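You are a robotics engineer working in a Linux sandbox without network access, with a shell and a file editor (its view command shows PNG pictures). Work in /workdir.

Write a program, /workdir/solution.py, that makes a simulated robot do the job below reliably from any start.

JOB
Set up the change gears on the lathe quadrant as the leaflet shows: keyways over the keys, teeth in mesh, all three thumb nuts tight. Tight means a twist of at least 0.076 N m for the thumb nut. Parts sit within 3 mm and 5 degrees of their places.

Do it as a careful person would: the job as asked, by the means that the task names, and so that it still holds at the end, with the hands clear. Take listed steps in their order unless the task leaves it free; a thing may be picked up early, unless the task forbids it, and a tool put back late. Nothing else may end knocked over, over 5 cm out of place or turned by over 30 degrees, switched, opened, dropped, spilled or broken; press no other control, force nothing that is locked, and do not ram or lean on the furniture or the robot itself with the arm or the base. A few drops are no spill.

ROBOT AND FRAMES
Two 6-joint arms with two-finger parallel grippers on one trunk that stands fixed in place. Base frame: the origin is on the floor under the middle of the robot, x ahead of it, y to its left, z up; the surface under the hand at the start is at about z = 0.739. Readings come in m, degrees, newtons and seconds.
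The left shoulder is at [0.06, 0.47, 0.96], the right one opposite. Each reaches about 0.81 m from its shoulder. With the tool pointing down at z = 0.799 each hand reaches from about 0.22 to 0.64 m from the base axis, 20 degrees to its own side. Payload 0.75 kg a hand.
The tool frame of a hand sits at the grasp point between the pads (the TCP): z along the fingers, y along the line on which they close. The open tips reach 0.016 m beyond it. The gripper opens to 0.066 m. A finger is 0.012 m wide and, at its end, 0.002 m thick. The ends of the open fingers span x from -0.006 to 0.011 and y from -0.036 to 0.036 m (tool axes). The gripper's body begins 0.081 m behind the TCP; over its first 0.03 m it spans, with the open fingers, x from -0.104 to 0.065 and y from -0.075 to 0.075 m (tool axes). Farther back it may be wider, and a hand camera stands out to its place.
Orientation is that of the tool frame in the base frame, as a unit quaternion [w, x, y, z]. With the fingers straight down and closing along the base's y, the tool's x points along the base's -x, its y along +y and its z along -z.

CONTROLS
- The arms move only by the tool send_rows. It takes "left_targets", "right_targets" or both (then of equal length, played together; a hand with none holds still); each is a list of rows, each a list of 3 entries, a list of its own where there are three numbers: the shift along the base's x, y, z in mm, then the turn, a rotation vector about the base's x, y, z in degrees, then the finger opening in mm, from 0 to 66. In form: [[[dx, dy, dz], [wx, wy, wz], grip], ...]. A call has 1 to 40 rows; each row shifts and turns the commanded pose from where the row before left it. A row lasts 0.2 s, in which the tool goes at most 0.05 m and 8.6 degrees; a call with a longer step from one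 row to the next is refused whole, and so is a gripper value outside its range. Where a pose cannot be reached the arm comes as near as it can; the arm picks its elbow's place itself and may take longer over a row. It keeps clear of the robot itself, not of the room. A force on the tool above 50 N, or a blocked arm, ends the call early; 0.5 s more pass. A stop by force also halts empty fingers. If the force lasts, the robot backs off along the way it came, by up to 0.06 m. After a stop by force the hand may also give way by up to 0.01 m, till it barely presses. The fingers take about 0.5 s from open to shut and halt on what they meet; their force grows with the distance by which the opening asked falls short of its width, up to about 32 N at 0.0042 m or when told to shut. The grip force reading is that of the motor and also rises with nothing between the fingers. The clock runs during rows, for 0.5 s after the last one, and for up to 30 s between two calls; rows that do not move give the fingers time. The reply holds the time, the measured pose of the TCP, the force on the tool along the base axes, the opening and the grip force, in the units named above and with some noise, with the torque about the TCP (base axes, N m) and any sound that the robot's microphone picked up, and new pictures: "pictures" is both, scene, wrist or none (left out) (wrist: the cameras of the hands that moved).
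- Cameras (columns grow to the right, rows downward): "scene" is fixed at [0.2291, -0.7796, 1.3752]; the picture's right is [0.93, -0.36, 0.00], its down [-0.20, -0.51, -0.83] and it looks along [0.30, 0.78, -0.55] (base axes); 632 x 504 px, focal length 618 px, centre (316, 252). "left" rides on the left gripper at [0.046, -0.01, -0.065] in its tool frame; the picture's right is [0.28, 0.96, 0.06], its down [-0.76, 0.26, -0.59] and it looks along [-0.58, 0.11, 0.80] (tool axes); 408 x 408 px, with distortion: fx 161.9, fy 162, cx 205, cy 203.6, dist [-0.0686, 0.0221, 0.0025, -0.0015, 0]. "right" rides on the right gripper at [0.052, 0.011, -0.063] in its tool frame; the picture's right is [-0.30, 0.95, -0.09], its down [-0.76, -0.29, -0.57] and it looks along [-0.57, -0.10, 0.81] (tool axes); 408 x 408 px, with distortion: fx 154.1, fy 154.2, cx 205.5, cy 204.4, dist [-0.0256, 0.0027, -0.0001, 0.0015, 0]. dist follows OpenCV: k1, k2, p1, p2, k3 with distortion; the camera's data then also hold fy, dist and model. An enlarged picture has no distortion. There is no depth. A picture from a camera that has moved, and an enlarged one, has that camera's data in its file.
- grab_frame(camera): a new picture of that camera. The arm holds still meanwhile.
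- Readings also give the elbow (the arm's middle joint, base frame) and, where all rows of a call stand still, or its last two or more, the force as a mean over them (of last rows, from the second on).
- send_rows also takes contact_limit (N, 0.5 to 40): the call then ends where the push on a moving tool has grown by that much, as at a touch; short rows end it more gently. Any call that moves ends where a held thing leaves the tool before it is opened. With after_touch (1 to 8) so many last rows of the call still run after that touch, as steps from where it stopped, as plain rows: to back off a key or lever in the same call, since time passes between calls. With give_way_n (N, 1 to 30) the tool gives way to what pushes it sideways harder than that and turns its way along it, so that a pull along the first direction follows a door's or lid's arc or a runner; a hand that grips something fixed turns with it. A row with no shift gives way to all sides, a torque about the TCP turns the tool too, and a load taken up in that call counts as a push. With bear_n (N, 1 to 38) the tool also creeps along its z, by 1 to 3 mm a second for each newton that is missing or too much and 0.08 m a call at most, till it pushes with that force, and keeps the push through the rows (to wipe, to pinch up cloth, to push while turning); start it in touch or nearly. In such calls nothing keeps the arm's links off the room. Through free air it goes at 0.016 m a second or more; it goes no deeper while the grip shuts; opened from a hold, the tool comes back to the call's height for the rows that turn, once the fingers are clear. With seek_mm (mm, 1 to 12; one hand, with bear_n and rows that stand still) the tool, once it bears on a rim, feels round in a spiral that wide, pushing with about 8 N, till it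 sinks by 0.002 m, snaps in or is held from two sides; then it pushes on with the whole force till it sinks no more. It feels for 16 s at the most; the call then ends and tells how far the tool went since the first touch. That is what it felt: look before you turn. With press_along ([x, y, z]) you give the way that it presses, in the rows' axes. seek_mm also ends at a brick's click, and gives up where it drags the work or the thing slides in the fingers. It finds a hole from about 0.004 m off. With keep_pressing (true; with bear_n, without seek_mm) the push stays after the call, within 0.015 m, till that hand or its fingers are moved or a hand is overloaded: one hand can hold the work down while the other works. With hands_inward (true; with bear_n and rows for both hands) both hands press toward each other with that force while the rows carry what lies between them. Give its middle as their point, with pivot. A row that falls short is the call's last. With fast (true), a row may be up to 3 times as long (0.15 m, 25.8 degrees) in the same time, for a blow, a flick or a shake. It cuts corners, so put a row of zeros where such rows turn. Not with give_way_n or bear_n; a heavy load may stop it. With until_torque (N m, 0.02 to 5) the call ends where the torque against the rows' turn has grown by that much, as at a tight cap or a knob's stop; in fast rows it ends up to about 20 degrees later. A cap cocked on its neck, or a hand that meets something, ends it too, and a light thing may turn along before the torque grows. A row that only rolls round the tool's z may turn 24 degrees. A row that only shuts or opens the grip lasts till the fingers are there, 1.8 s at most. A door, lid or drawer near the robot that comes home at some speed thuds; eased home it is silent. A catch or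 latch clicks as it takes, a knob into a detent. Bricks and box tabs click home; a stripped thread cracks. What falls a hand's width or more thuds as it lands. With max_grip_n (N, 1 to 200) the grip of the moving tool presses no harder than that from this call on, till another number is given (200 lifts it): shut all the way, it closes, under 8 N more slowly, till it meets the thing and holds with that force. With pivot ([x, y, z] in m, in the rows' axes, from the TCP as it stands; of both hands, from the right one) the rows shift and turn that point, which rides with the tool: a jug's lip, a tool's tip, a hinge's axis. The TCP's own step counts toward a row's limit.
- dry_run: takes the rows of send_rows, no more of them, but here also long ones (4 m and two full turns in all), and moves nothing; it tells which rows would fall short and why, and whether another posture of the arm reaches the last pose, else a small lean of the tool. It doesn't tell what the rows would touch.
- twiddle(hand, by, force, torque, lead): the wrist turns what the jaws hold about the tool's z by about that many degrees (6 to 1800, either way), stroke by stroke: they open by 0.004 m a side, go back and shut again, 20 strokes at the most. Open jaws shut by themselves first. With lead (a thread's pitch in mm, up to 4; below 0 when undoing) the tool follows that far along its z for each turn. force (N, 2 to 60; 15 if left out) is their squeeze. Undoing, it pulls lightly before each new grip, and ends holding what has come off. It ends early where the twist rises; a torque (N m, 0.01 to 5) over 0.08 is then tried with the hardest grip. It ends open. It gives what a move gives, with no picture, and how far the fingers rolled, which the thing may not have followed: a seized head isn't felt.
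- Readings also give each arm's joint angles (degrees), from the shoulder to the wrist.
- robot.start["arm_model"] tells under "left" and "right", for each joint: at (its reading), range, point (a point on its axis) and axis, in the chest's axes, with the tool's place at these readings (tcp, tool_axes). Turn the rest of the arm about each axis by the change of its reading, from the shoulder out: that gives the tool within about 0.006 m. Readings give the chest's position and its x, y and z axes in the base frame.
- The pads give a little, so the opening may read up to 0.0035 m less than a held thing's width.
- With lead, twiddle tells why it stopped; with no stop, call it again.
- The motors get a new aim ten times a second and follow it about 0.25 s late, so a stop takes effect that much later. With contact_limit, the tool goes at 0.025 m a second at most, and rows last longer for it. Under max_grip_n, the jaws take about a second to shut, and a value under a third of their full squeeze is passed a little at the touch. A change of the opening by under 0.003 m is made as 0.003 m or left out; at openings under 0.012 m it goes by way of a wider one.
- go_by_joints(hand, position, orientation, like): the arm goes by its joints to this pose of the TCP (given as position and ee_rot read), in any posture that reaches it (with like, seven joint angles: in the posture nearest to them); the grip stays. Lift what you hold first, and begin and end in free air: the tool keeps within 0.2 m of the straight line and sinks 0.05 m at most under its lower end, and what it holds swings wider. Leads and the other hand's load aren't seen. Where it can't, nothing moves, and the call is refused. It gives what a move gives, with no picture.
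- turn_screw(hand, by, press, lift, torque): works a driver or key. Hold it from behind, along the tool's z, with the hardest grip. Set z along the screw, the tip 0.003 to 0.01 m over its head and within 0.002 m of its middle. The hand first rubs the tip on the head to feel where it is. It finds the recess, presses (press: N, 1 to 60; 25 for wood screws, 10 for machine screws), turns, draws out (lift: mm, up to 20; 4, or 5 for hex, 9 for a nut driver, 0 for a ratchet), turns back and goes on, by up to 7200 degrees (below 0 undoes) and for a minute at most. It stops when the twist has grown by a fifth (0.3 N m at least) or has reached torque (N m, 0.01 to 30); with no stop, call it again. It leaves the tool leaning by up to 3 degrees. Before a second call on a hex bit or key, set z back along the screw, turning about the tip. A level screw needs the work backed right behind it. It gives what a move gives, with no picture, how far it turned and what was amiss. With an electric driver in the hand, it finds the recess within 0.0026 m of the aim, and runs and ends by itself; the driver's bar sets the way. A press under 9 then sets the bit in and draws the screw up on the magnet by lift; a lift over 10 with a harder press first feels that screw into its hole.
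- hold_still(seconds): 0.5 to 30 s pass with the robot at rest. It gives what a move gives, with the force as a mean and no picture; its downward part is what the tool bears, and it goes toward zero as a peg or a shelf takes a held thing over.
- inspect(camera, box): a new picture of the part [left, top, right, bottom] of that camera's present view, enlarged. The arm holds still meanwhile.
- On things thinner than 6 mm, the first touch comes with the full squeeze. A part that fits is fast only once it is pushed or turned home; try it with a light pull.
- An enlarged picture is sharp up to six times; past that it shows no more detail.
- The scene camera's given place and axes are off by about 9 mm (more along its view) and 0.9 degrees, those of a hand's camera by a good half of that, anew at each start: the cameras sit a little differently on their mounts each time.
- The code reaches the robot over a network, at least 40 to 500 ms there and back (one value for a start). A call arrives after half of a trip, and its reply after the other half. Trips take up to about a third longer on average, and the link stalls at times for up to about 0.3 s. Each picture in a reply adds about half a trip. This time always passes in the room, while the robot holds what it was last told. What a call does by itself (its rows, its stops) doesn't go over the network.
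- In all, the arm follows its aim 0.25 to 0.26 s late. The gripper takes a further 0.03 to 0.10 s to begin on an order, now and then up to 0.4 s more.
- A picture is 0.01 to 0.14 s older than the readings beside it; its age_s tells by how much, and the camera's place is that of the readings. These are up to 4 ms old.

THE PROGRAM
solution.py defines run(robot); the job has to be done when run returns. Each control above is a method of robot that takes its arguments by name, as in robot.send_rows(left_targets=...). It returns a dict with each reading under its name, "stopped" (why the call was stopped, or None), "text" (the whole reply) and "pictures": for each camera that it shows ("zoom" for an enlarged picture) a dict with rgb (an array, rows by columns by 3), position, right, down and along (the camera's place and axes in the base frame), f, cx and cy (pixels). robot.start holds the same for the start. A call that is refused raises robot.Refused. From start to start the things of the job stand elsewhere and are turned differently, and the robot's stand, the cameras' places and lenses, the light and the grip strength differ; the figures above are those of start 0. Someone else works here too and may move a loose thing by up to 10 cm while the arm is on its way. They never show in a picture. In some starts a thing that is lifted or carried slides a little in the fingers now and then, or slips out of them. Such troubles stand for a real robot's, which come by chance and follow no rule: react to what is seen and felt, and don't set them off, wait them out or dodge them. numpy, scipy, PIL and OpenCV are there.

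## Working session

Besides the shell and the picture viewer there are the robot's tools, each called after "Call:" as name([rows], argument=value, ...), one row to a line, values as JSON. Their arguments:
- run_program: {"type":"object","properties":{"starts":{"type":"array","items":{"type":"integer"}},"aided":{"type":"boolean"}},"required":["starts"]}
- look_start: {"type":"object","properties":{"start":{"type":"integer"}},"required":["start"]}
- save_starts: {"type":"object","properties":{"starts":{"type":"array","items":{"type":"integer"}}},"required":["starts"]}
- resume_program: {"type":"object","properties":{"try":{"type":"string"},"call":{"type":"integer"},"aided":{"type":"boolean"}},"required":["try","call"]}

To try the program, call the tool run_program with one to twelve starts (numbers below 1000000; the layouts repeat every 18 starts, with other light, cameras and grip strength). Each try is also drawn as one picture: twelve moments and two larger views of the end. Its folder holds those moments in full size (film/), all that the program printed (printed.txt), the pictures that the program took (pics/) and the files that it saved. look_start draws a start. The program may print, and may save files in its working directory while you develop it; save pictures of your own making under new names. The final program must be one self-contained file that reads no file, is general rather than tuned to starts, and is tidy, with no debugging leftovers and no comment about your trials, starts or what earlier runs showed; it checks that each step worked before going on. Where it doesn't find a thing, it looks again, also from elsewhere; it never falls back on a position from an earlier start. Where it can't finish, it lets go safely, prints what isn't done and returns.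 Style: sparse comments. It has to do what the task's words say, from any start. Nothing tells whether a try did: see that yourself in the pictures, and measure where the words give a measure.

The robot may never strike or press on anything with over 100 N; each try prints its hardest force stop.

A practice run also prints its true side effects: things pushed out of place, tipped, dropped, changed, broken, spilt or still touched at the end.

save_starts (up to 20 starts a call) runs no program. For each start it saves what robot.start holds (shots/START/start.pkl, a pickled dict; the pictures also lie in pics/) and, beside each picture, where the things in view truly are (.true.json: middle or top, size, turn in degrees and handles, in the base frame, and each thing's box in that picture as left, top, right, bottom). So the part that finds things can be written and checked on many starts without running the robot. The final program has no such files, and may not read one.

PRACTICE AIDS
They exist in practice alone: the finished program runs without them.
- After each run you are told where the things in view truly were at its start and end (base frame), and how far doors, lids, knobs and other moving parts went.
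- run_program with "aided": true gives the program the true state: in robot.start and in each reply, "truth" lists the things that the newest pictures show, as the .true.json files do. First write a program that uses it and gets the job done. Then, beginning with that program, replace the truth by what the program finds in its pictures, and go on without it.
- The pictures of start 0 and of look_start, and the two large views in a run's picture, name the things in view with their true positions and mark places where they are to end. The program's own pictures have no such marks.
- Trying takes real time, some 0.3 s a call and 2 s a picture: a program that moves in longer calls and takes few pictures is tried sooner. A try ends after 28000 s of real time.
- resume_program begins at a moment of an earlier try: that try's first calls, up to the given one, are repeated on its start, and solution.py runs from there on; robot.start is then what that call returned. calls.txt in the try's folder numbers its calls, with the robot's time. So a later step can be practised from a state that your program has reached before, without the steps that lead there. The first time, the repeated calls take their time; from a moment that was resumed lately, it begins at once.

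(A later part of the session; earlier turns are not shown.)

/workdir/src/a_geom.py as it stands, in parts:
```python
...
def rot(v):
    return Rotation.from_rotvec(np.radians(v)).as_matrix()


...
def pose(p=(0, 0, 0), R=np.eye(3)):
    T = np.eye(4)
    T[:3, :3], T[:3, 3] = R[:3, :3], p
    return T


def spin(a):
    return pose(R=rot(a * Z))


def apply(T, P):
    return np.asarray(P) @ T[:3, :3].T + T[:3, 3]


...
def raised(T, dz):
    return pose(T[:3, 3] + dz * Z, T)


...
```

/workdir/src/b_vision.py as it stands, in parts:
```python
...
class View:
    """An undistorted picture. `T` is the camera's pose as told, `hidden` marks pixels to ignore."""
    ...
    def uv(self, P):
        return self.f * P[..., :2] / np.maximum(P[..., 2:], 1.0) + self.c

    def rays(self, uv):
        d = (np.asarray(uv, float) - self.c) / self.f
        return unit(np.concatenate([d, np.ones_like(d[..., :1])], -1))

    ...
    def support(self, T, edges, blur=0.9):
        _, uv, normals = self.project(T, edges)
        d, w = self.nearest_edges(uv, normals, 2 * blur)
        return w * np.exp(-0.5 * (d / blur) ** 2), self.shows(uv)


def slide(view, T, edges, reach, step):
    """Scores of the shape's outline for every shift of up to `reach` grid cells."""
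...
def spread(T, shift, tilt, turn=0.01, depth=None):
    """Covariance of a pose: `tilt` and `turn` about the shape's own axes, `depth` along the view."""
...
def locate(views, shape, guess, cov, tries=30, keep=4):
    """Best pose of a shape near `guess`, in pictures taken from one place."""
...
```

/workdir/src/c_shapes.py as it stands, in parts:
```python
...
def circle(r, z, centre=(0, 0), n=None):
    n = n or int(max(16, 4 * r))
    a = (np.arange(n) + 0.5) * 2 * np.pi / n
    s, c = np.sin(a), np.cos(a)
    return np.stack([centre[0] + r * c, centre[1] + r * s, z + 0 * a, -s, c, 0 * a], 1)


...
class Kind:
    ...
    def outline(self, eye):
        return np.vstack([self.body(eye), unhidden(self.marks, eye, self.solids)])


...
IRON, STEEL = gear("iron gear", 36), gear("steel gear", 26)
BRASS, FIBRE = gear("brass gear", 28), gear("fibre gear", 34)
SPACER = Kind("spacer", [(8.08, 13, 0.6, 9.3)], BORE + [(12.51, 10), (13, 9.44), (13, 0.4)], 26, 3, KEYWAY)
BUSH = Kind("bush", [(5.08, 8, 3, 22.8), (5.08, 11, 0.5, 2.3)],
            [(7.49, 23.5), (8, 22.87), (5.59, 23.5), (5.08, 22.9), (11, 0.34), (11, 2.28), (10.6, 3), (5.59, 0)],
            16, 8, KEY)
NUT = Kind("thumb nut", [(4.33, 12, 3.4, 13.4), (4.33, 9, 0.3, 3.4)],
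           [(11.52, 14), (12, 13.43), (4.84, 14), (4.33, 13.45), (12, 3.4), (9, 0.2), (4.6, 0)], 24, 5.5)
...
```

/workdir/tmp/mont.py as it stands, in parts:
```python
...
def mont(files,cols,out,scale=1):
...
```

```bash
cd /workdir && cat > tmp/sl.py <<'E'
import pickle,cv2,sys,glob,numpy as np
sys.path[:0]=['/workdir/src','/workdir/tmp']
np.set_printoptions(precision=2,suppress=True,linewidth=220)
def load(d,decode=False):
    if '/' not in d: d='/workdir/runs/'+d
    f=open(d+'/log.pkl','rb'); out=[]
    while True:
        try: out.append(pickle.load(f))
        except Exception: break
    return out
def pic(r,k=None):
    p=r['pictures']; p=p[k] if k else list(p.values())[0]
    return {**p,'rgb':cv2.imdecode(p['rgb'],1)}
def full(r):
    return {**r,'pictures':{k:pic(r,k) for k in r['pictures']}}
def save(n,rgb): cv2.imwrite(n,rgb[...,::-1])
E
cat tmp/mont.py; python3 - <<'E'
import sys; sys.path.insert(0,'/workdir/tmp')
from sl import *
L=load('021_start3')
for e in L: print(e[0],e[1],{k:(v if k=='box' or k=='camera' else '') for k,v in e[2].items()}, [ (k,pic(e[3],k)['rgb'].shape,round(p['f'])) for k,p in (e[3].get('pictures') or {}).items()])
for t in L[3][3]['truth']: print(t)
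E
```

```text
import cv2,sys,numpy as np
def mont(files,cols,out,scale=1):
    ims=[cv2.imread(f) if isinstance(f,str) else f for f in files]
    h=max(i.shape[0] for i in ims); w=max(i.shape[1] for i in ims)
    rows=(len(ims)+cols-1)//cols
    o=np.zeros((rows*h,cols*w,3),np.uint8)
    for k,i in enumerate(ims):
        o[k//cols*h:k//cols*h+i.shape[0],k%cols*w:k%cols*w+i.shape[1]]=i
        if isinstance(files[k],str): cv2.putText(o,files[k][-28:],(k%cols*w+3,k//cols*h+14),0,0.45,(0,255,255),1)
    if scale!=1:o=cv2.resize(o,None,fx=scale,fy=scale,interpolation=cv2.INTER_AREA)
    cv2.imwrite(out,o)
if __name__=='__main__':
    mont(sys.argv[4:],int(sys.argv[2]),sys.argv[1],float(sys.argv[3]))
start 0 {} [('scene', (504, 632, 3), 692), ('right', (408, 408, 3), 171), ('left', (408, 408, 3), 191)]
send_rows 1 {'left_targets': ''} []
send_rows 2 {'right_targets': ''} []
grab_frame 3 {'camera': 'scene'} [('scene', (504, 632, 3), 692)]
inspect 4 {'camera': 'scene', 'box': [140, 137, 496, 420]} [('zoom', (504, 632, 3), 1229)]
inspect 5 {'camera': 'scene', 'box': [333, 317, 568, 504]} [('zoom', (504, 632, 3), 1862)]
inspect 6 {'camera': 'scene', 'box': [228, 270, 480, 471]} [('zoom', (504, 632, 3), 1736)]
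inspect 7 {'camera': 'scene', 'box': [161, 215, 381, 391]} [('zoom', (504, 632, 3), 1983)]
inspect 8 {'camera': 'scene', 'box': [102, 166, 297, 322]} [('zoom', (504, 632, 3), 2237)]
inspect 9 {'camera': 'scene', 'box': [47, 121, 227, 265]} [('zoom', (504, 632, 3), 2423)]
inspect 10 {'camera': 'scene', 'box': [382, 267, 632, 467]} [('zoom', (504, 632, 3), 1745)]
inspect 11 {'camera': 'scene', 'box': [318, 213, 537, 387]} [('zoom', (504, 632, 3), 1998)]
inspect 12 {'camera': 'scene', 'box': [248, 164, 443, 319]} [('zoom', (504, 632, 3), 2244)]
inspect 13 {'camera': 'scene', 'box': [185, 120, 362, 261]} [('zoom', (504, 632, 3), 2472)]
inspect 14 {'camera': 'scene', 'box': [126, 79, 294, 212]} [('zoom', (504, 632, 3), 2605)]
inspect 15 {'camera': 'scene', 'box': [191, 192, 297, 276]} [('zoom', (504, 632, 3), 4128)]
inspect 16 {'camera': 'scene', 'box': [180, 113, 285, 197]} [('zoom', (504, 632, 3), 4154)]
inspect 17 {'camera': 'scene', 'box': [163, 188, 269, 272]} [('zoom', (504, 632, 3), 4128)]
inspect 18 {'camera': 'scene', 'box': [408, 264, 513, 348]} [('zoom', (504, 632, 3), 4154)]
inspect 19 {'camera': 'scene', 'box': [210, 147, 316, 231]} [('zoom', (504, 632, 3), 4128)]
inspect 20 {'camera': 'scene', 'box': [176, 127, 282, 211]} [('zoom', (504, 632, 3), 4128)]
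inspect 21 {'camera': 'scene', 'box': [454, 293, 559, 377]} [('zoom', (504, 632, 3), 4154)]
inspect 22 {'camera': 'scene', 'box': [168, 157, 274, 241]} [('zoom', (504, 632, 3), 4128)]
inspect 23 {'camera': 'scene', 'box': [407, 307, 513, 391]} [('zoom', (504, 632, 3), 4128)]
inspect 24 {'camera': 'scene', 'box': [359, 307, 465, 391]} [('zoom', (504, 632, 3), 4128)]
inspect 25 {'camera': 'scene', 'box': [442, 335, 547, 419]} [('zoom', (504, 632, 3), 4154)]
inspect 26 {'camera': 'scene', 'box': [390, 389, 495, 473]} [('zoom', (504, 632, 3), 4154)]
send_rows 27 {'left_targets': ''} []
send_rows 28 {'left_targets': ''} []
inspect 29 {'camera': 'left', 'box': [83, 95, 292, 304]} [('zoom', (408, 408, 3), 356)]
send_rows 30 {'left_targets': ''} []
inspect 31 {'camera': 'left', 'box': [122, 135, 256, 269]} [('zoom', (408, 408, 3), 568)]
send_rows 32 {'right_targets': ''} []
send_rows 33 {'right_targets': ''} []
inspect 34 {'camera': 'right', 'box': [81, 74, 285, 278]} [('zoom', (408, 408, 3), 330)]
send_rows 35 {'right_targets': ''} []
inspect 36 {'camera': 'right', 'box': [118, 115, 243, 240]} [('zoom', (408, 408, 3), 549)]
{'name': 'lathe quadrant', 'centre': [0.511, -0.031, 0.774], 'size': [0.23, 0.118, 0.051], 'yaw': -91.0, 'tilt': 0, 'foot_top_z': [0.748, 0.799]}
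{'name': 'keyed bush', 'centre': [0.458, 0.154, 0.773], 'size': [0.023, 0.023, 0.024], 'yaw': -144.0, 'tilt': 0, 'foot_top_z': [0.761, 0.785]}
{'name': 'keyed bush', 'centre': [0.606, 0.355, 0.773], 'size': [0.023, 0.023, 0.024], 'yaw': -15.0, 'tilt': 0, 'foot_top_z': [0.761, 0.785]}
{'name': 'keyed bush', 'centre': [0.425, 0.206, 0.773], 'size': [0.023, 0.023, 0.024], 'yaw': -87.0, 'tilt': 0, 'foot_top_z': [0.761, 0.785]}
{'name': 'small steel gear', 'centre': [0.622, -0.291, 0.774], 'size': [0.044, 0.044, 0.01], 'yaw': -6.0, 'tilt': 0, 'foot_top_z': [0.769, 0.779]}
{'name': 'large iron gear', 'centre': [0.578, 0.221, 0.774], 'size': [0.059, 0.059, 0.01], 'yaw': 92.0, 'tilt': 0, 'foot_top_z': [0.769, 0.779]}
{'name': 'small brass gear', 'centre': [0.568, 0.324, 0.774], 'size': [0.047, 0.047, 0.01], 'yaw': 37.0, 'tilt': 0, 'foot_top_z': [0.769, 0.779]}
{'name': 'large fibre gear', 'centre': [0.629, -0.394, 0.774], 'size': [0.056, 0.056, 0.01], 'yaw': -50.0, 'tilt': 0, 'foot_top_z': [0.769, 0.779]}
{'name': 'gear spacer', 'centre': [0.491, 0.265, 0.774], 'size': [0.027, 0.027, 0.01], 'yaw': -175.0, 'tilt': 0, 'foot_top_z': [0.769, 0.779]}
{'name': 'gear spacer', 'centre': [0.543, -0.348, 0.774], 'size': [0.027, 0.027, 0.01], 'yaw': -176.0, 'tilt': 0, 'foot_top_z': [0.769, 0.779]}
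{'name': 'thumb nut', 'centre': [0.484, -0.281, 0.768], 'size': [0.025, 0.025, 0.015], 'yaw': -150.0, 'tilt': 0, 'foot_top_z': [0.761, 0.775]}
{'name': 'thumb nut', 'centre': [0.542, -0.428, 0.768], 'size': [0.025, 0.025, 0.015], 'yaw': -150.0, 'tilt': 0, 'foot_top_z': [0.761, 0.775]}
{'name': 'thumb nut', 'centre': [0.394, -0.421, 0.761], 'size': [0.025, 0.025, 0.015], 'yaw': -88.0, 'tilt': 90, 'foot_top_z': [0.745, 0.777]}
```

```bash
cd /workdir && python3 - <<'E'
import sys; sys.path.insert(0,'/workdir/tmp')
from sl import *; from mont import mont
ims=[]
for s in (1,3,4,9,10,12,13,14):
    L=load(f'021_start{s}')
    ims.append(pic(L[3][3])['rgb'][...,::-1])
mont(ims,3,'tmp/a.png',0.9)
L=load('021_start3')
mont([pic(L[i][3])['rgb'][...,::-1] for i in (4,5,6,8,10,14,15,26,20)],3,'tmp/b.png',0.9)
E
```

```text
(no output)
```

View /workdir/tmp/a.png

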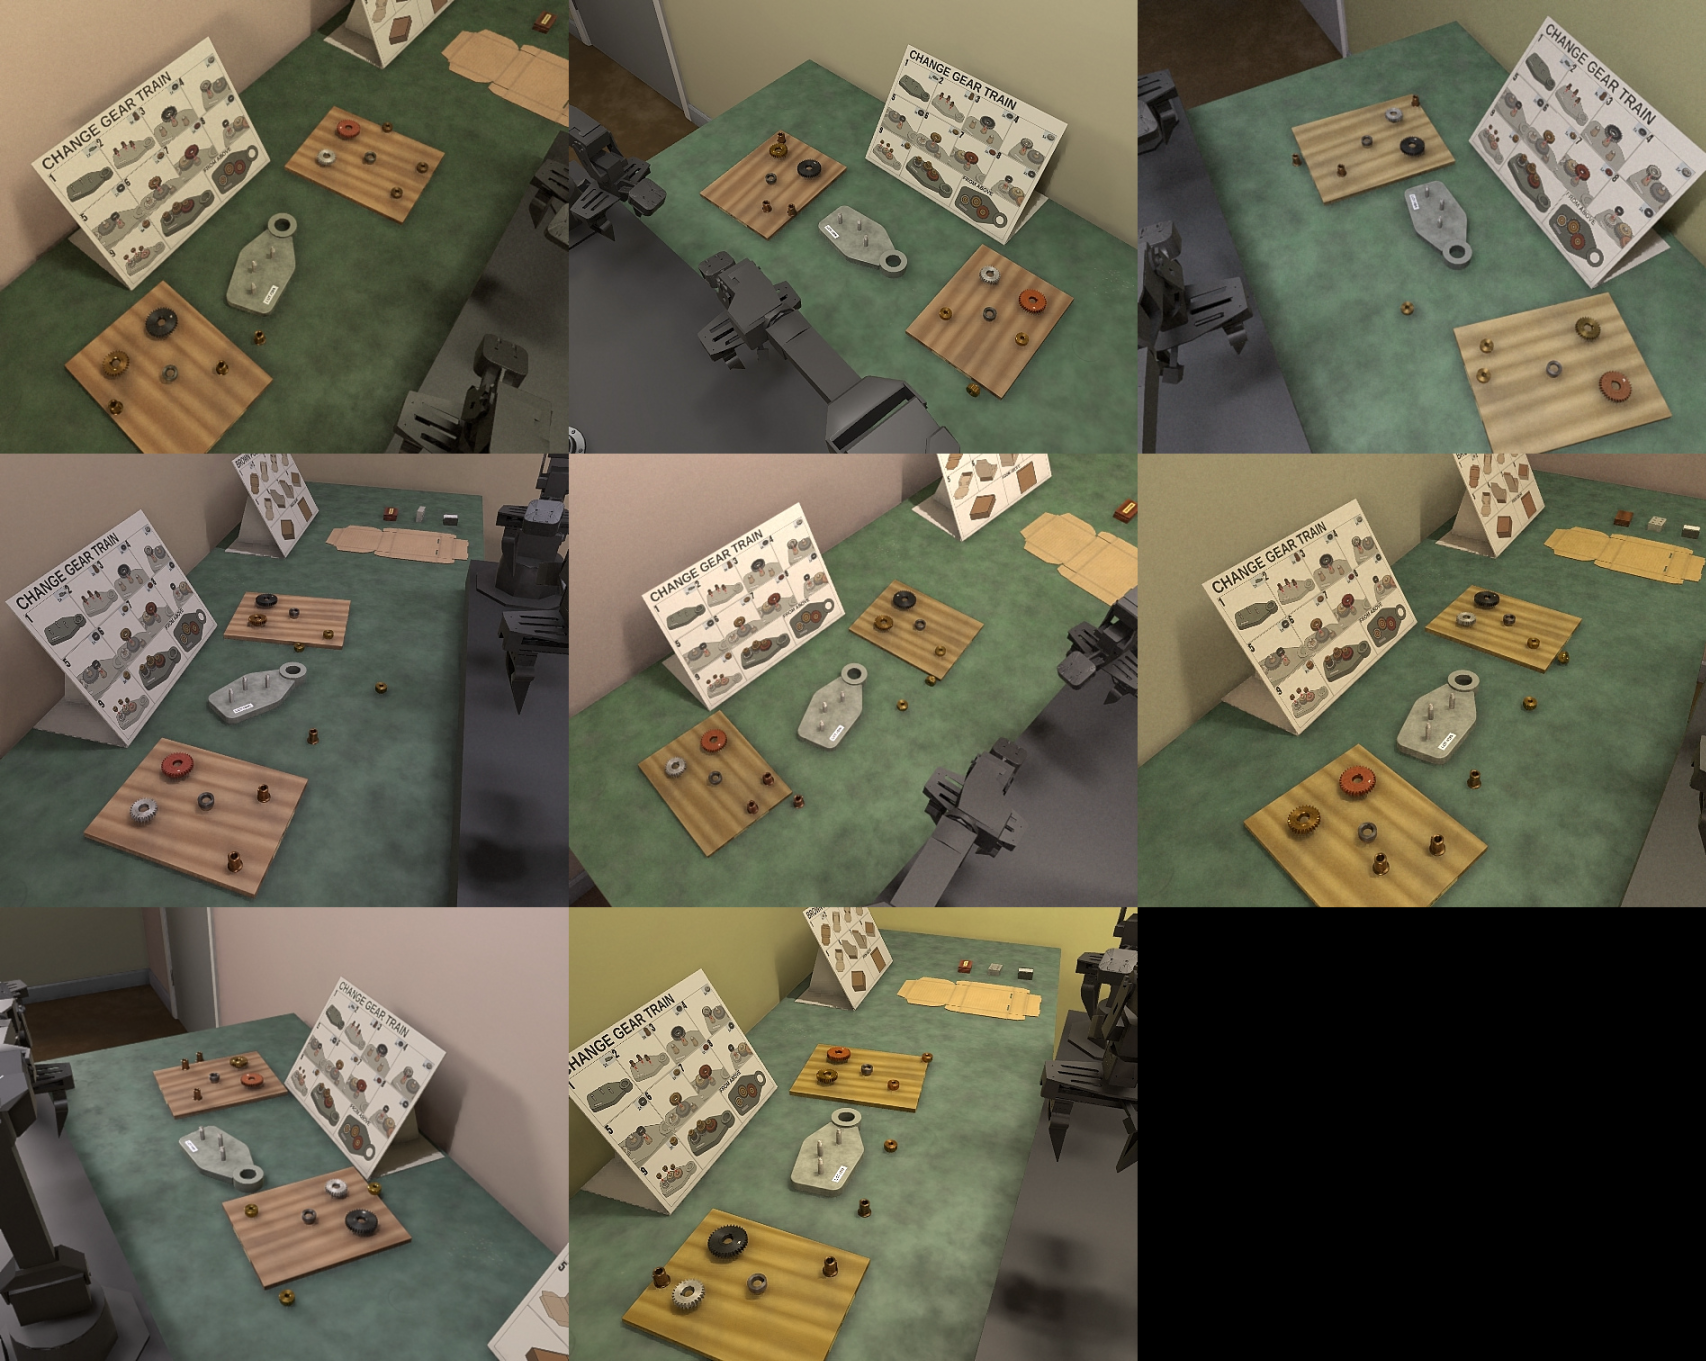

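View /workdir/tmp/b.png

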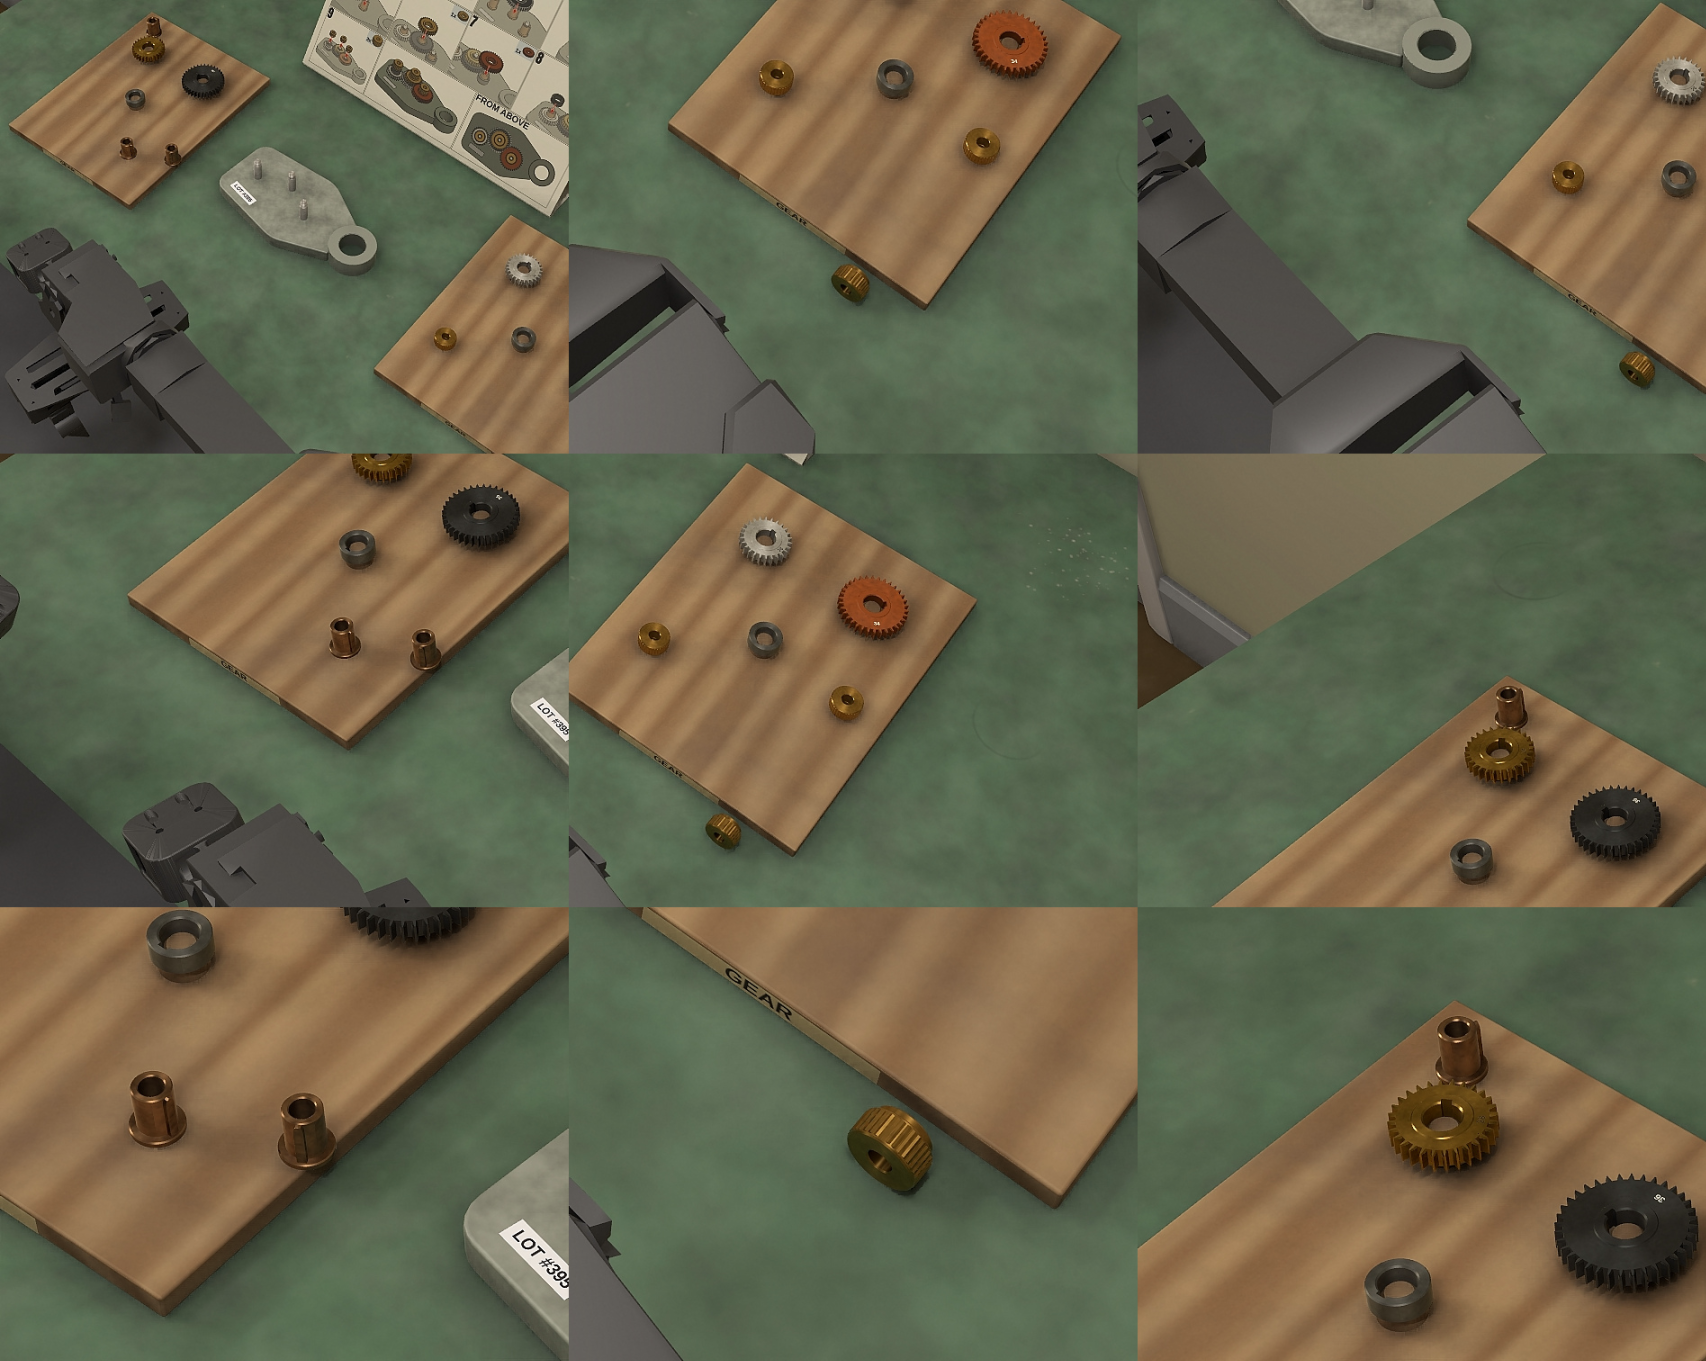

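```bash
cd /workdir && cat >> tmp/sl.py <<'E'
from c_shapes import *
KINDS={'keyed bush':BUSH,'small steel gear':STEEL,'large iron gear':IRON,'small brass gear':BRASS,'large fibre gear':FIBRE,'gear spacer':SPACER,'thumb nut':NUT}
def tpose(t): return pose([t['centre'][0]*1000,t['centre'][1]*1000,t['foot_top_z'][0]*1000],rot(t['yaw']*Z))
def drawfit(view,T,edges,crop=None,size=300,txt='',col=None):
    im=view.rgb[...,::-1].copy(); h,sh=view.support(T,edges); uv=view.uv(apply(T,edges[:,:3]))
    im[view.hidden>0]=(im[view.hidden>0]*0.6+np.array([60,0,0])).astype(np.uint8)
    if crop:
        c=(uv.min(0)+uv.max(0))/2; r=np.ptp(uv,axis=0).max()*0.5*crop
    else: c=view.size/2; r=view.size.max()/2
    k=size/(2*r); M=np.float32([[k,0,size/2-k*c[0]],[0,k,size/2-k*c[1]]]); im=cv2.warpAffine(im,M,(size,size),flags=cv2.INTER_CUBIC)
    im=cv2.convertScaleAbs((im/255.)**0.7*255)
    for p,w,s in zip((uv-c)*k+size/2,h,sh):
        if abs(p).max()<5000: cv2.circle(im,tuple(np.int32(p*8)),7,col or ((255,0,0) if not s else (0,255,0) if w>.4 else (0,0,255)),-1,cv2.LINE_AA,3)
    cv2.putText(im,txt,(3,14),0,0.45,(0,255,255),1)
    return im
E
cat > tmp/t1.py <<'E'
from sl import *; from mont import mont
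import time
ims=[]
for s in (1,3,4,9,10,12,13,14):
    L=load(f'021_start{s}'); TR=L[3][3]['truth']; sc=TR[0]['size'][0]/0.222
    parts=[t for t in TR if t['name'] in KINDS]; row=[]
    for t,e in zip(parts,L[15:]):
        v=View(pic(e[3])); k=KINDS[t['name']]
        g=inv(v.T)@tpose(t); g[:3,3]/=sc
        f=locate([v],k.outline if k.teeth else k.body,g,spread(g,12,0.7,4,10))
        row.append(f"{k.name[:5]} {f.score:.2f}")
        if s in(9,13): ims.append(drawfit(v,f.T,k.outline(inv(f.T)[:3,3]),1.3,280,row[-1]))
    print(s,round(sc,3),*row)
mont(ims,6,'/workdir/tmp/a.png')
E
cd tmp && time python3 t1.py
```

```text
1 1.009 bush 0.62 bush 0.64 bush 0.60 steel 0.53 iron  0.52 brass 0.63 fibre 0.49 space 0.59 space 0.61 thumb 0.61 thumb 0.60 thumb 0.60
3 1.036 bush 0.67 bush 0.63 bush 0.66 steel 0.60 iron  0.50 brass 0.54 fibre 0.62 space 0.65 space 0.65 thumb 0.61 thumb 0.67 thumb 0.27
4 0.923 bush 0.63 bush 0.64 bush 0.63 steel 0.48 iron  0.46 brass 0.59 fibre 0.63 space 0.63 space 0.61 thumb 0.60 thumb 0.56 thumb 0.58
9 0.941 bush 0.69 bush 0.75 bush 0.68 steel 0.61 iron  0.48 brass 0.49 fibre 0.61 space 0.69 space 0.66 thumb 0.62 thumb 0.59 thumb 0.58
10 1.032 bush 0.65 bush 0.65 bush 0.63 steel 0.63 iron  0.46 brass 0.58 fibre 0.61 space 0.58 space 0.65 thumb 0.65 thumb 0.65 thumb 0.35
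12 1.054 bush 0.72 bush 0.74 bush 0.73 steel 0.51 iron  0.48 brass 0.63 fibre 0.64 space 0.72 space 0.64 thumb 0.57 thumb 0.57 thumb 0.23
13 1.059 bush 0.58 bush 0.49 bush 0.62 steel 0.55 iron  0.55 brass 0.45 fibre 0.48 space 0.58 space 0.62 thumb 0.65 thumb 0.63 thumb 0.59
14 1.077 bush 0.68 bush 0.74 bush 0.72 steel 0.65 iron  0.60 brass 0.53 fibre 0.55 space 0.73 space 0.67 thumb 0.65 thumb 0.60 thumb 0.66
real	0m6.667s
user	0m6.393s
sys	0m0.406s
```

View /workdir/tmp/a.png

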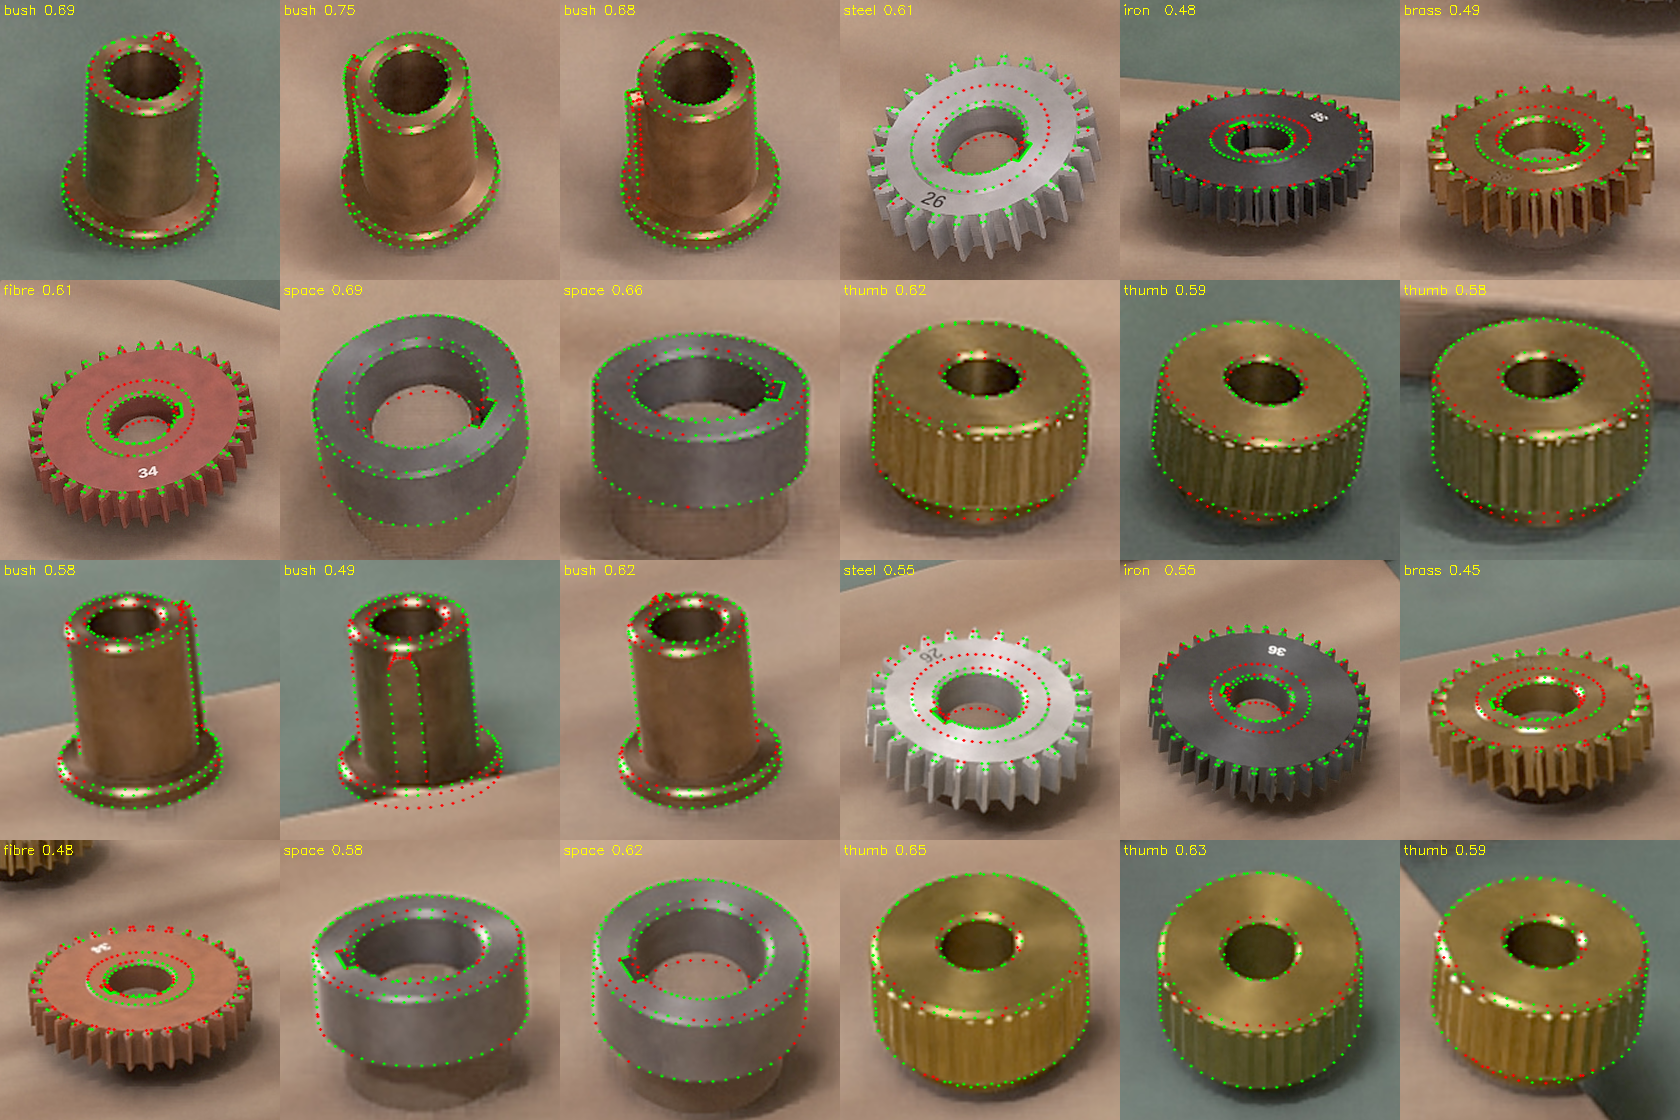

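```bash
cd /workdir && cat > tmp/t2.py <<'E'
from sl import *; from mont import mont
import time
def stances(k):
    if k.teeth: return [spin(120*i/k.teeth) for i in range(3)]
    if k is SPACER: return [np.eye(4)]
    return [np.eye(4),pose(k.height*Z,rot(180*X))]+[spin(a)@pose(k.radius*Z,rot(90*Y))@pose(-k.height/2*Z) for a in range(0,360,30)]
def scan(view,C,scale,centre,radius,shapes):
    n=int(np.ceil(2*radius/(norm(C[:3,3]-centre)/11))); half=radius/n; found=[]
    for cell in itertools.product((2*np.arange(n)+1-n)*half,repeat=2):
        p=centre+[*cell,0]; P=apply(inv(C),p); uv=view.uv(P); px=half*1.45*view.f/P[2]
        if P[2]<50 or (uv<-px).any() or (uv>view.size+px).any(): continue
        step=2; reach=int(px/step)
        for tag,shape,S in shapes:
            T=inv(C)@pose(p+S[:3,3]*scale,S); T[:3,3]/=scale
            edges=shape(inv(T)[:3,3]); edges=edges[::1+len(edges)//160]
            _,top,_,at=cv2.minMaxLoc(slide(view,T,edges,reach,step))
            ray=C[:3,:3]@view.rays(view.uv(T[:3,3])+(np.array(at)-reach)*step)
            z=p[2]+S[2,3]*scale
            found.append((top,tag,pose(C[:3,3]+ray*(z-C[2,3])/ray[2],S)))
    return found
ALL=[BUSH,NUT,SPACER,IRON,STEEL,BRASS,FIBRE]
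if __name__=='__main__':
  for s in (1,3,4,9,10,12,13,14):
    L=load(f'021_start{s}'); TR=L[3][3]['truth']; sc=TR[0]['size'][0]/0.222; z=TR[0]['foot_top_z'][0]*1000
    parts=[t for t in TR if t['name'] in KINDS]; t0=time.time(); F=[]
    shapes=[(k,k.outline if k.teeth else k.body,raised(S,6 if k in(BUSH,NUT) else 20)) for k in ALL for S in stances(k)]
    for e,(x,y) in zip(L[5:15],itertools.product((390,610),(-440,-220,0,220,440))):
        v=View(pic(e[3])); F+=scan(v,v.T,sc,np.array([x,y,z]),110,shapes)
    F.sort(key=lambda f:-f[0]); K=[]
    for f in F:
        if all(norm((f[2]-g[2])[:2,3])>20 for g in K): K.append(f)
        if len(K)==17: break
    o=[]
    for f in K:
        t=min(parts,key=lambda t:norm((tpose(t)-f[2])[:2,3])); d=norm((tpose(t)-f[2])[:2,3])
        o.append(f"{f[0]:.2f}{f[1].name[:3]}{'' if f[2][2,2]>.9 else '~'}"+('' if d<35 and KINDS[t['name']] is f[1] else '('+KINDS[t['name']].name[:3]+')' if d<35 else '(X)'))
    print(s,f'{time.time()-t0:.1f}s',*o)
E
cd tmp && time python3 t2.py
```

```text
1 2.5s 0.40thu 0.38thu 0.38thu 0.37bus 0.36bus 0.36spa 0.34spa 0.34bus 0.34thu~(X) 0.33thu~(X) 0.32thu~(X) 0.32thu~(X) 0.31thu~(X) 0.27thu~(X) 0.26thu(X) 0.26bus(X) 0.26bus~(X)
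3 1.7s 0.42thu 0.40spa 0.40bus 0.39bus 0.38thu(X) 0.37thu 0.36spa 0.35thu~ 0.34bus 0.32thu~(X) 0.31thu~(X) 0.30spa(fib) 0.29thu~(X) 0.28bus(X) 0.27bus~(X) 0.26thu~(X) 0.26thu~(X)
4 2.5s 0.46thu 0.43bus 0.40bus 0.39spa 0.39bus 0.36thu~(X) 0.36thu~(X) 0.36spa 0.36thu 0.35thu~(X) 0.35thu~(X) 0.34thu 0.30bus~(X) 0.30thu~(X) 0.29thu~(bus) 0.29thu~(X) 0.28bus~(X)
9 2.8s 0.48bus 0.46thu 0.44bus 0.42thu 0.40spa 0.40thu 0.39bus 0.38spa 0.35thu~(X) 0.33thu~(X) 0.30bus~(X) 0.30thu~(X) 0.27thu~(X) 0.27bus~(fib) 0.26bus~(X) 0.26bus~ 0.26bus~(X)
10 1.6s 0.47thu 0.39spa 0.37bus 0.36thu(spa) 0.36thu 0.35bus 0.35bus 0.33thu~(X) 0.32thu~(X) 0.31thu~ 0.31thu~(X) 0.29bus~(X) 0.27thu~(X) 0.27thu~(X) 0.26thu~(X) 0.25thu~(X) 0.25thu~(X)
12 2.5s 0.47thu 0.46bus 0.40bus 0.40spa 0.39thu 0.38spa 0.38bus 0.31thu~(X) 0.29thu~(spa) 0.27thu~(X) 0.26bus~ 0.26bus~(fib) 0.25thu~ 0.25fib 0.24bus~(X) 0.24spa(X) 0.23bus(ste)
13 2.1s 0.45thu 0.41thu 0.40thu 0.36bus 0.36bus 0.34spa 0.33bus 0.33thu(X) 0.29bus~(X) 0.29spa(fib) 0.29bus~(X) 0.28bus~(X) 0.28thu~(X) 0.25bus(ste) 0.25thu~(X) 0.23thu~(iro) 0.23thu~(X)
14 2.7s 0.50thu 0.48bus 0.44thu 0.43spa 0.41bus 0.41bus 0.39spa 0.39thu 0.34thu~(spa) 0.31spa(thu) 0.29ste 0.29thu~(X) 0.28bus~ 0.27thu~(bus) 0.27thu~(X) 0.27thu~(X) 0.27thu~(bus)
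real	0m18.626s
user	0m18.206s
sys	0m0.607s
```

```bash
cd /workdir && cat > tmp/t3.py <<'E'
from t2 import *
ims=[]
for s in (1,3,4,9,10,12,13,14):
    L=load(f'021_start{s}'); TR=L[3][3]['truth']; sc=TR[0]['size'][0]/0.222; z=TR[0]['foot_top_z'][0]*1000
    parts=[t for t in TR if t['name'] in KINDS]; t0=time.time(); F=[]
    shapes=[(k,k.outline if k.teeth else k.body,raised(S,6 if k in(BUSH,NUT) else 20)) for k in ALL for S in stances(k)]
    for e,(x,y) in zip(L[5:15],itertools.product((390,610),(-440,-220,0,220,440))):
        v=View(pic(e[3])); F+=[f+(v,) for f in scan(v,v.T,sc,np.array([x,y,z]),110,shapes)]
    F.sort(key=lambda f:-f[0])
    for k in ALL:
        K=[]
        for f in F:
            if f[1] is k and all(norm((f[2]-g[2])[:2,3])>20 for g in K): K.append(f)
            if len(K)==(6 if k.teeth else 14): break
        o=[]
        for i,f in enumerate(K):
            t=min(parts,key=lambda t:norm((tpose(t)-f[2])[:2,3])); d=norm((tpose(t)-f[2])[:2,3]); v=f[3]
            g=inv(v.T)@f[2]; g[:3,3]/=sc; sh=k.outline if k.teeth else k.body
            cov=spread(g,2,0.7,2,10); up=v.T[2,:3]
            if abs(f[2][2,2])<.5: cov[3:,3:]+=np.outer(up,up)*100
            r=locate([v],sh,g,cov,6,1); tag=('*' if d<45 and KINDS[t['name']] is f[1] else KINDS[t['name']].name[:2] if d<45 else 'X')
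            o.append((r.score,f"{r.score:.2f}{'' if f[2][2,2]>.9 else '~'}{tag}#{i}"))
            if tag!='*' and r.score>(.33 if k.teeth else .5): ims.append(drawfit(v,r.T,sh(inv(r.T)[:3,3]),2,200,f'{s} {k.name} {r.score:.2f}'))
        print(s,k.name[:5],*[x[1] for x in sorted(o)[::-1][:3 if k.teeth else 6]],end=' | ' if k.teeth else '\n')
    print(time.time()-t0)
mont(ims[:48],8,'/workdir/tmp/a.png')
E
cd tmp && time python3 t3.py
```

```text
1 bush 0.60*#1 0.58*#2 0.57*#0 0.34~X#8 0.34~sp#3 0.34~X#10
1 thumb 0.64*#2 0.63*#0 0.55*#1 0.46~X#8 0.44~X#10 0.42~X#3
1 space 0.61*#1 0.59*#0 0.39X#9 0.34th#3 0.33bu#10 0.33bu#11
1 iron  0.33sp#2 0.30fi#0 0.29sp#1 | 1 steel 0.36*#0 0.34sp#2 0.34sp#3 | 1 brass 0.34sp#0 0.33sp#2 0.29X#5 | 1 fibre 0.34*#0 0.33sp#2 0.29sp#1 | 3.50937819480896
3 bush 0.65*#1 0.64*#0 0.59*#2 0.43~*#9 0.36~sp#7 0.36~sp#10
3 thumb 0.64*#2 0.62*#0 0.53~*#3 0.44~X#4 0.44~X#10 0.43~X#5
3 space 0.63*#2 0.62*#0 0.49fi#3 0.41st#13 0.41br#12 0.37th#5
3 iron  0.41fi#0 0.38*#5 0.32st#4 | 3 steel 0.43*#4 0.38fi#0 0.35sp#2 | 3 brass 0.38st#5 0.37fi#0 0.33sp#2 | 3 fibre 0.42*#0 0.33st#4 0.31sp#3 | 2.651977300643921
4 bush 0.60*#1 0.56*#0 0.54*#2 0.39~X#4 0.38~X#9 0.37~th#6
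4 thumb 0.66*#0 0.61*#3 0.58*#6 0.45~X#5 0.39sp#7 0.39~X#4
4 space 0.62*#1 0.61*#0 0.41fi#8 0.36th#5 0.36X#6 0.35th#4
4 iron  0.32fi#0 0.31sp#3 0.29sp#2 | 4 steel 0.34sp#1 0.33sp#0 0.31fi#2 | 4 brass 0.33sp#0 0.33sp#2 0.29fi#3 | 4 fibre 0.36*#0 0.32sp#3 0.31sp#2 | 3.4256205558776855
9 bush 0.68*#0 0.65*#2 0.64*#1 0.38~X#9 0.37~*#10 0.36~sp#5
9 thumb 0.63*#0 0.57*#1 0.57*#2 0.41~X#8 0.40~*#5 0.40sp#4
9 space 0.64*#0 0.64*#1 0.42th#4 0.42fi#5 0.37ir#8 0.37th#3
9 iron  0.36fi#1 0.32sp#0 0.30sp#2 | 9 steel 0.39*#3 0.37sp#1 0.33sp#0 | 9 brass 0.35st#3 0.35sp#0 0.32sp#2 | 9 fibre 0.36*#1 0.33sp#0 0.30sp#2 | 3.7223851680755615
10 bush 0.63*#2 0.63*#3 0.62*#1 0.39~X#8 0.38~X#11 0.37~sp#5
10 thumb 0.67*#0 0.62*#2 0.48~X#11 0.45~X#4 0.44~X#8 0.43~X#5
10 space 0.62*#0 0.61*#1 0.37X#7 0.34bu#3 0.34bu#5 0.34X#8
10 iron  0.33fi#2 0.31sp#0 0.30sp#3 | 10 steel 0.36br#3 0.35sp#0 0.33sp#4 | 10 brass 0.44*#1 0.34sp#0 0.33sp#4 | 10 fibre 0.35*#0 0.33sp#1 0.31sp#3 | 2.3570406436920166
12 bush 0.67*#1 0.67*#0 0.65*#2 0.37~th#3 0.35st#9 0.34~sp#10
12 thumb 0.62*#0 0.61*#1 0.50~*#6 0.38~sp#3 0.35sp#4 0.34~X#9
12 space 0.65*#0 0.61*#1 0.46br#9 0.43fi#3 0.41th#5 0.37th#2
12 iron  0.36fi#0 0.32sp#2 0.31sp#1 | 12 steel 0.36br#4 0.36*#2 0.35sp#3 | 12 brass 0.45*#2 0.36sp#3 0.35st#4 | 12 fibre 0.40*#0 0.33sp#2 0.32sp#1 | 3.286998748779297
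13 bush 0.56*#0 0.49*#2 0.45*#1 0.43~X#6 0.35~th#3 0.33~sp#10
13 thumb 0.60*#2 0.58*#0 0.54*#1 0.39~bu#5 0.37sp#3 0.36~bu#12
13 space 0.56*#0 0.54*#1 0.40th#4 0.37th#5 0.36fi#2 0.30th#3
13 iron  0.32fi#0 0.28sp#1 0.27sp#3 | 13 steel 0.32sp#0 0.32*#3 0.31sp#2 | 13 brass 0.32sp#1 0.31sp#2 0.30fi#0 | 13 fibre 0.31*#0 0.29sp#3 0.27sp#2 | 2.9635136127471924
14 bush 0.66*#2 0.64*#1 0.64*#0 0.40~*#10 0.38~*#3 0.34~th#4
14 thumb 0.67*#2 0.65*#0 0.60*#1 0.45~X#8 0.40~X#5 0.39~sp#3
14 space 0.67*#0 0.63*#1 0.43fi#7 0.42st#9 0.39th#5 0.37ir#12
14 iron  0.42*#3 0.38fi#2 0.32sp#1 | 14 steel 0.48*#0 0.39fi#3 0.36br#5 | 14 brass 0.45*#4 0.38st#0 0.36fi#3 | 14 fibre 0.36*#3 0.33sp#0 0.32sp#1 | 3.679830551147461
real	0m26.032s
user	0m26.103s
sys	0m0.087s
```

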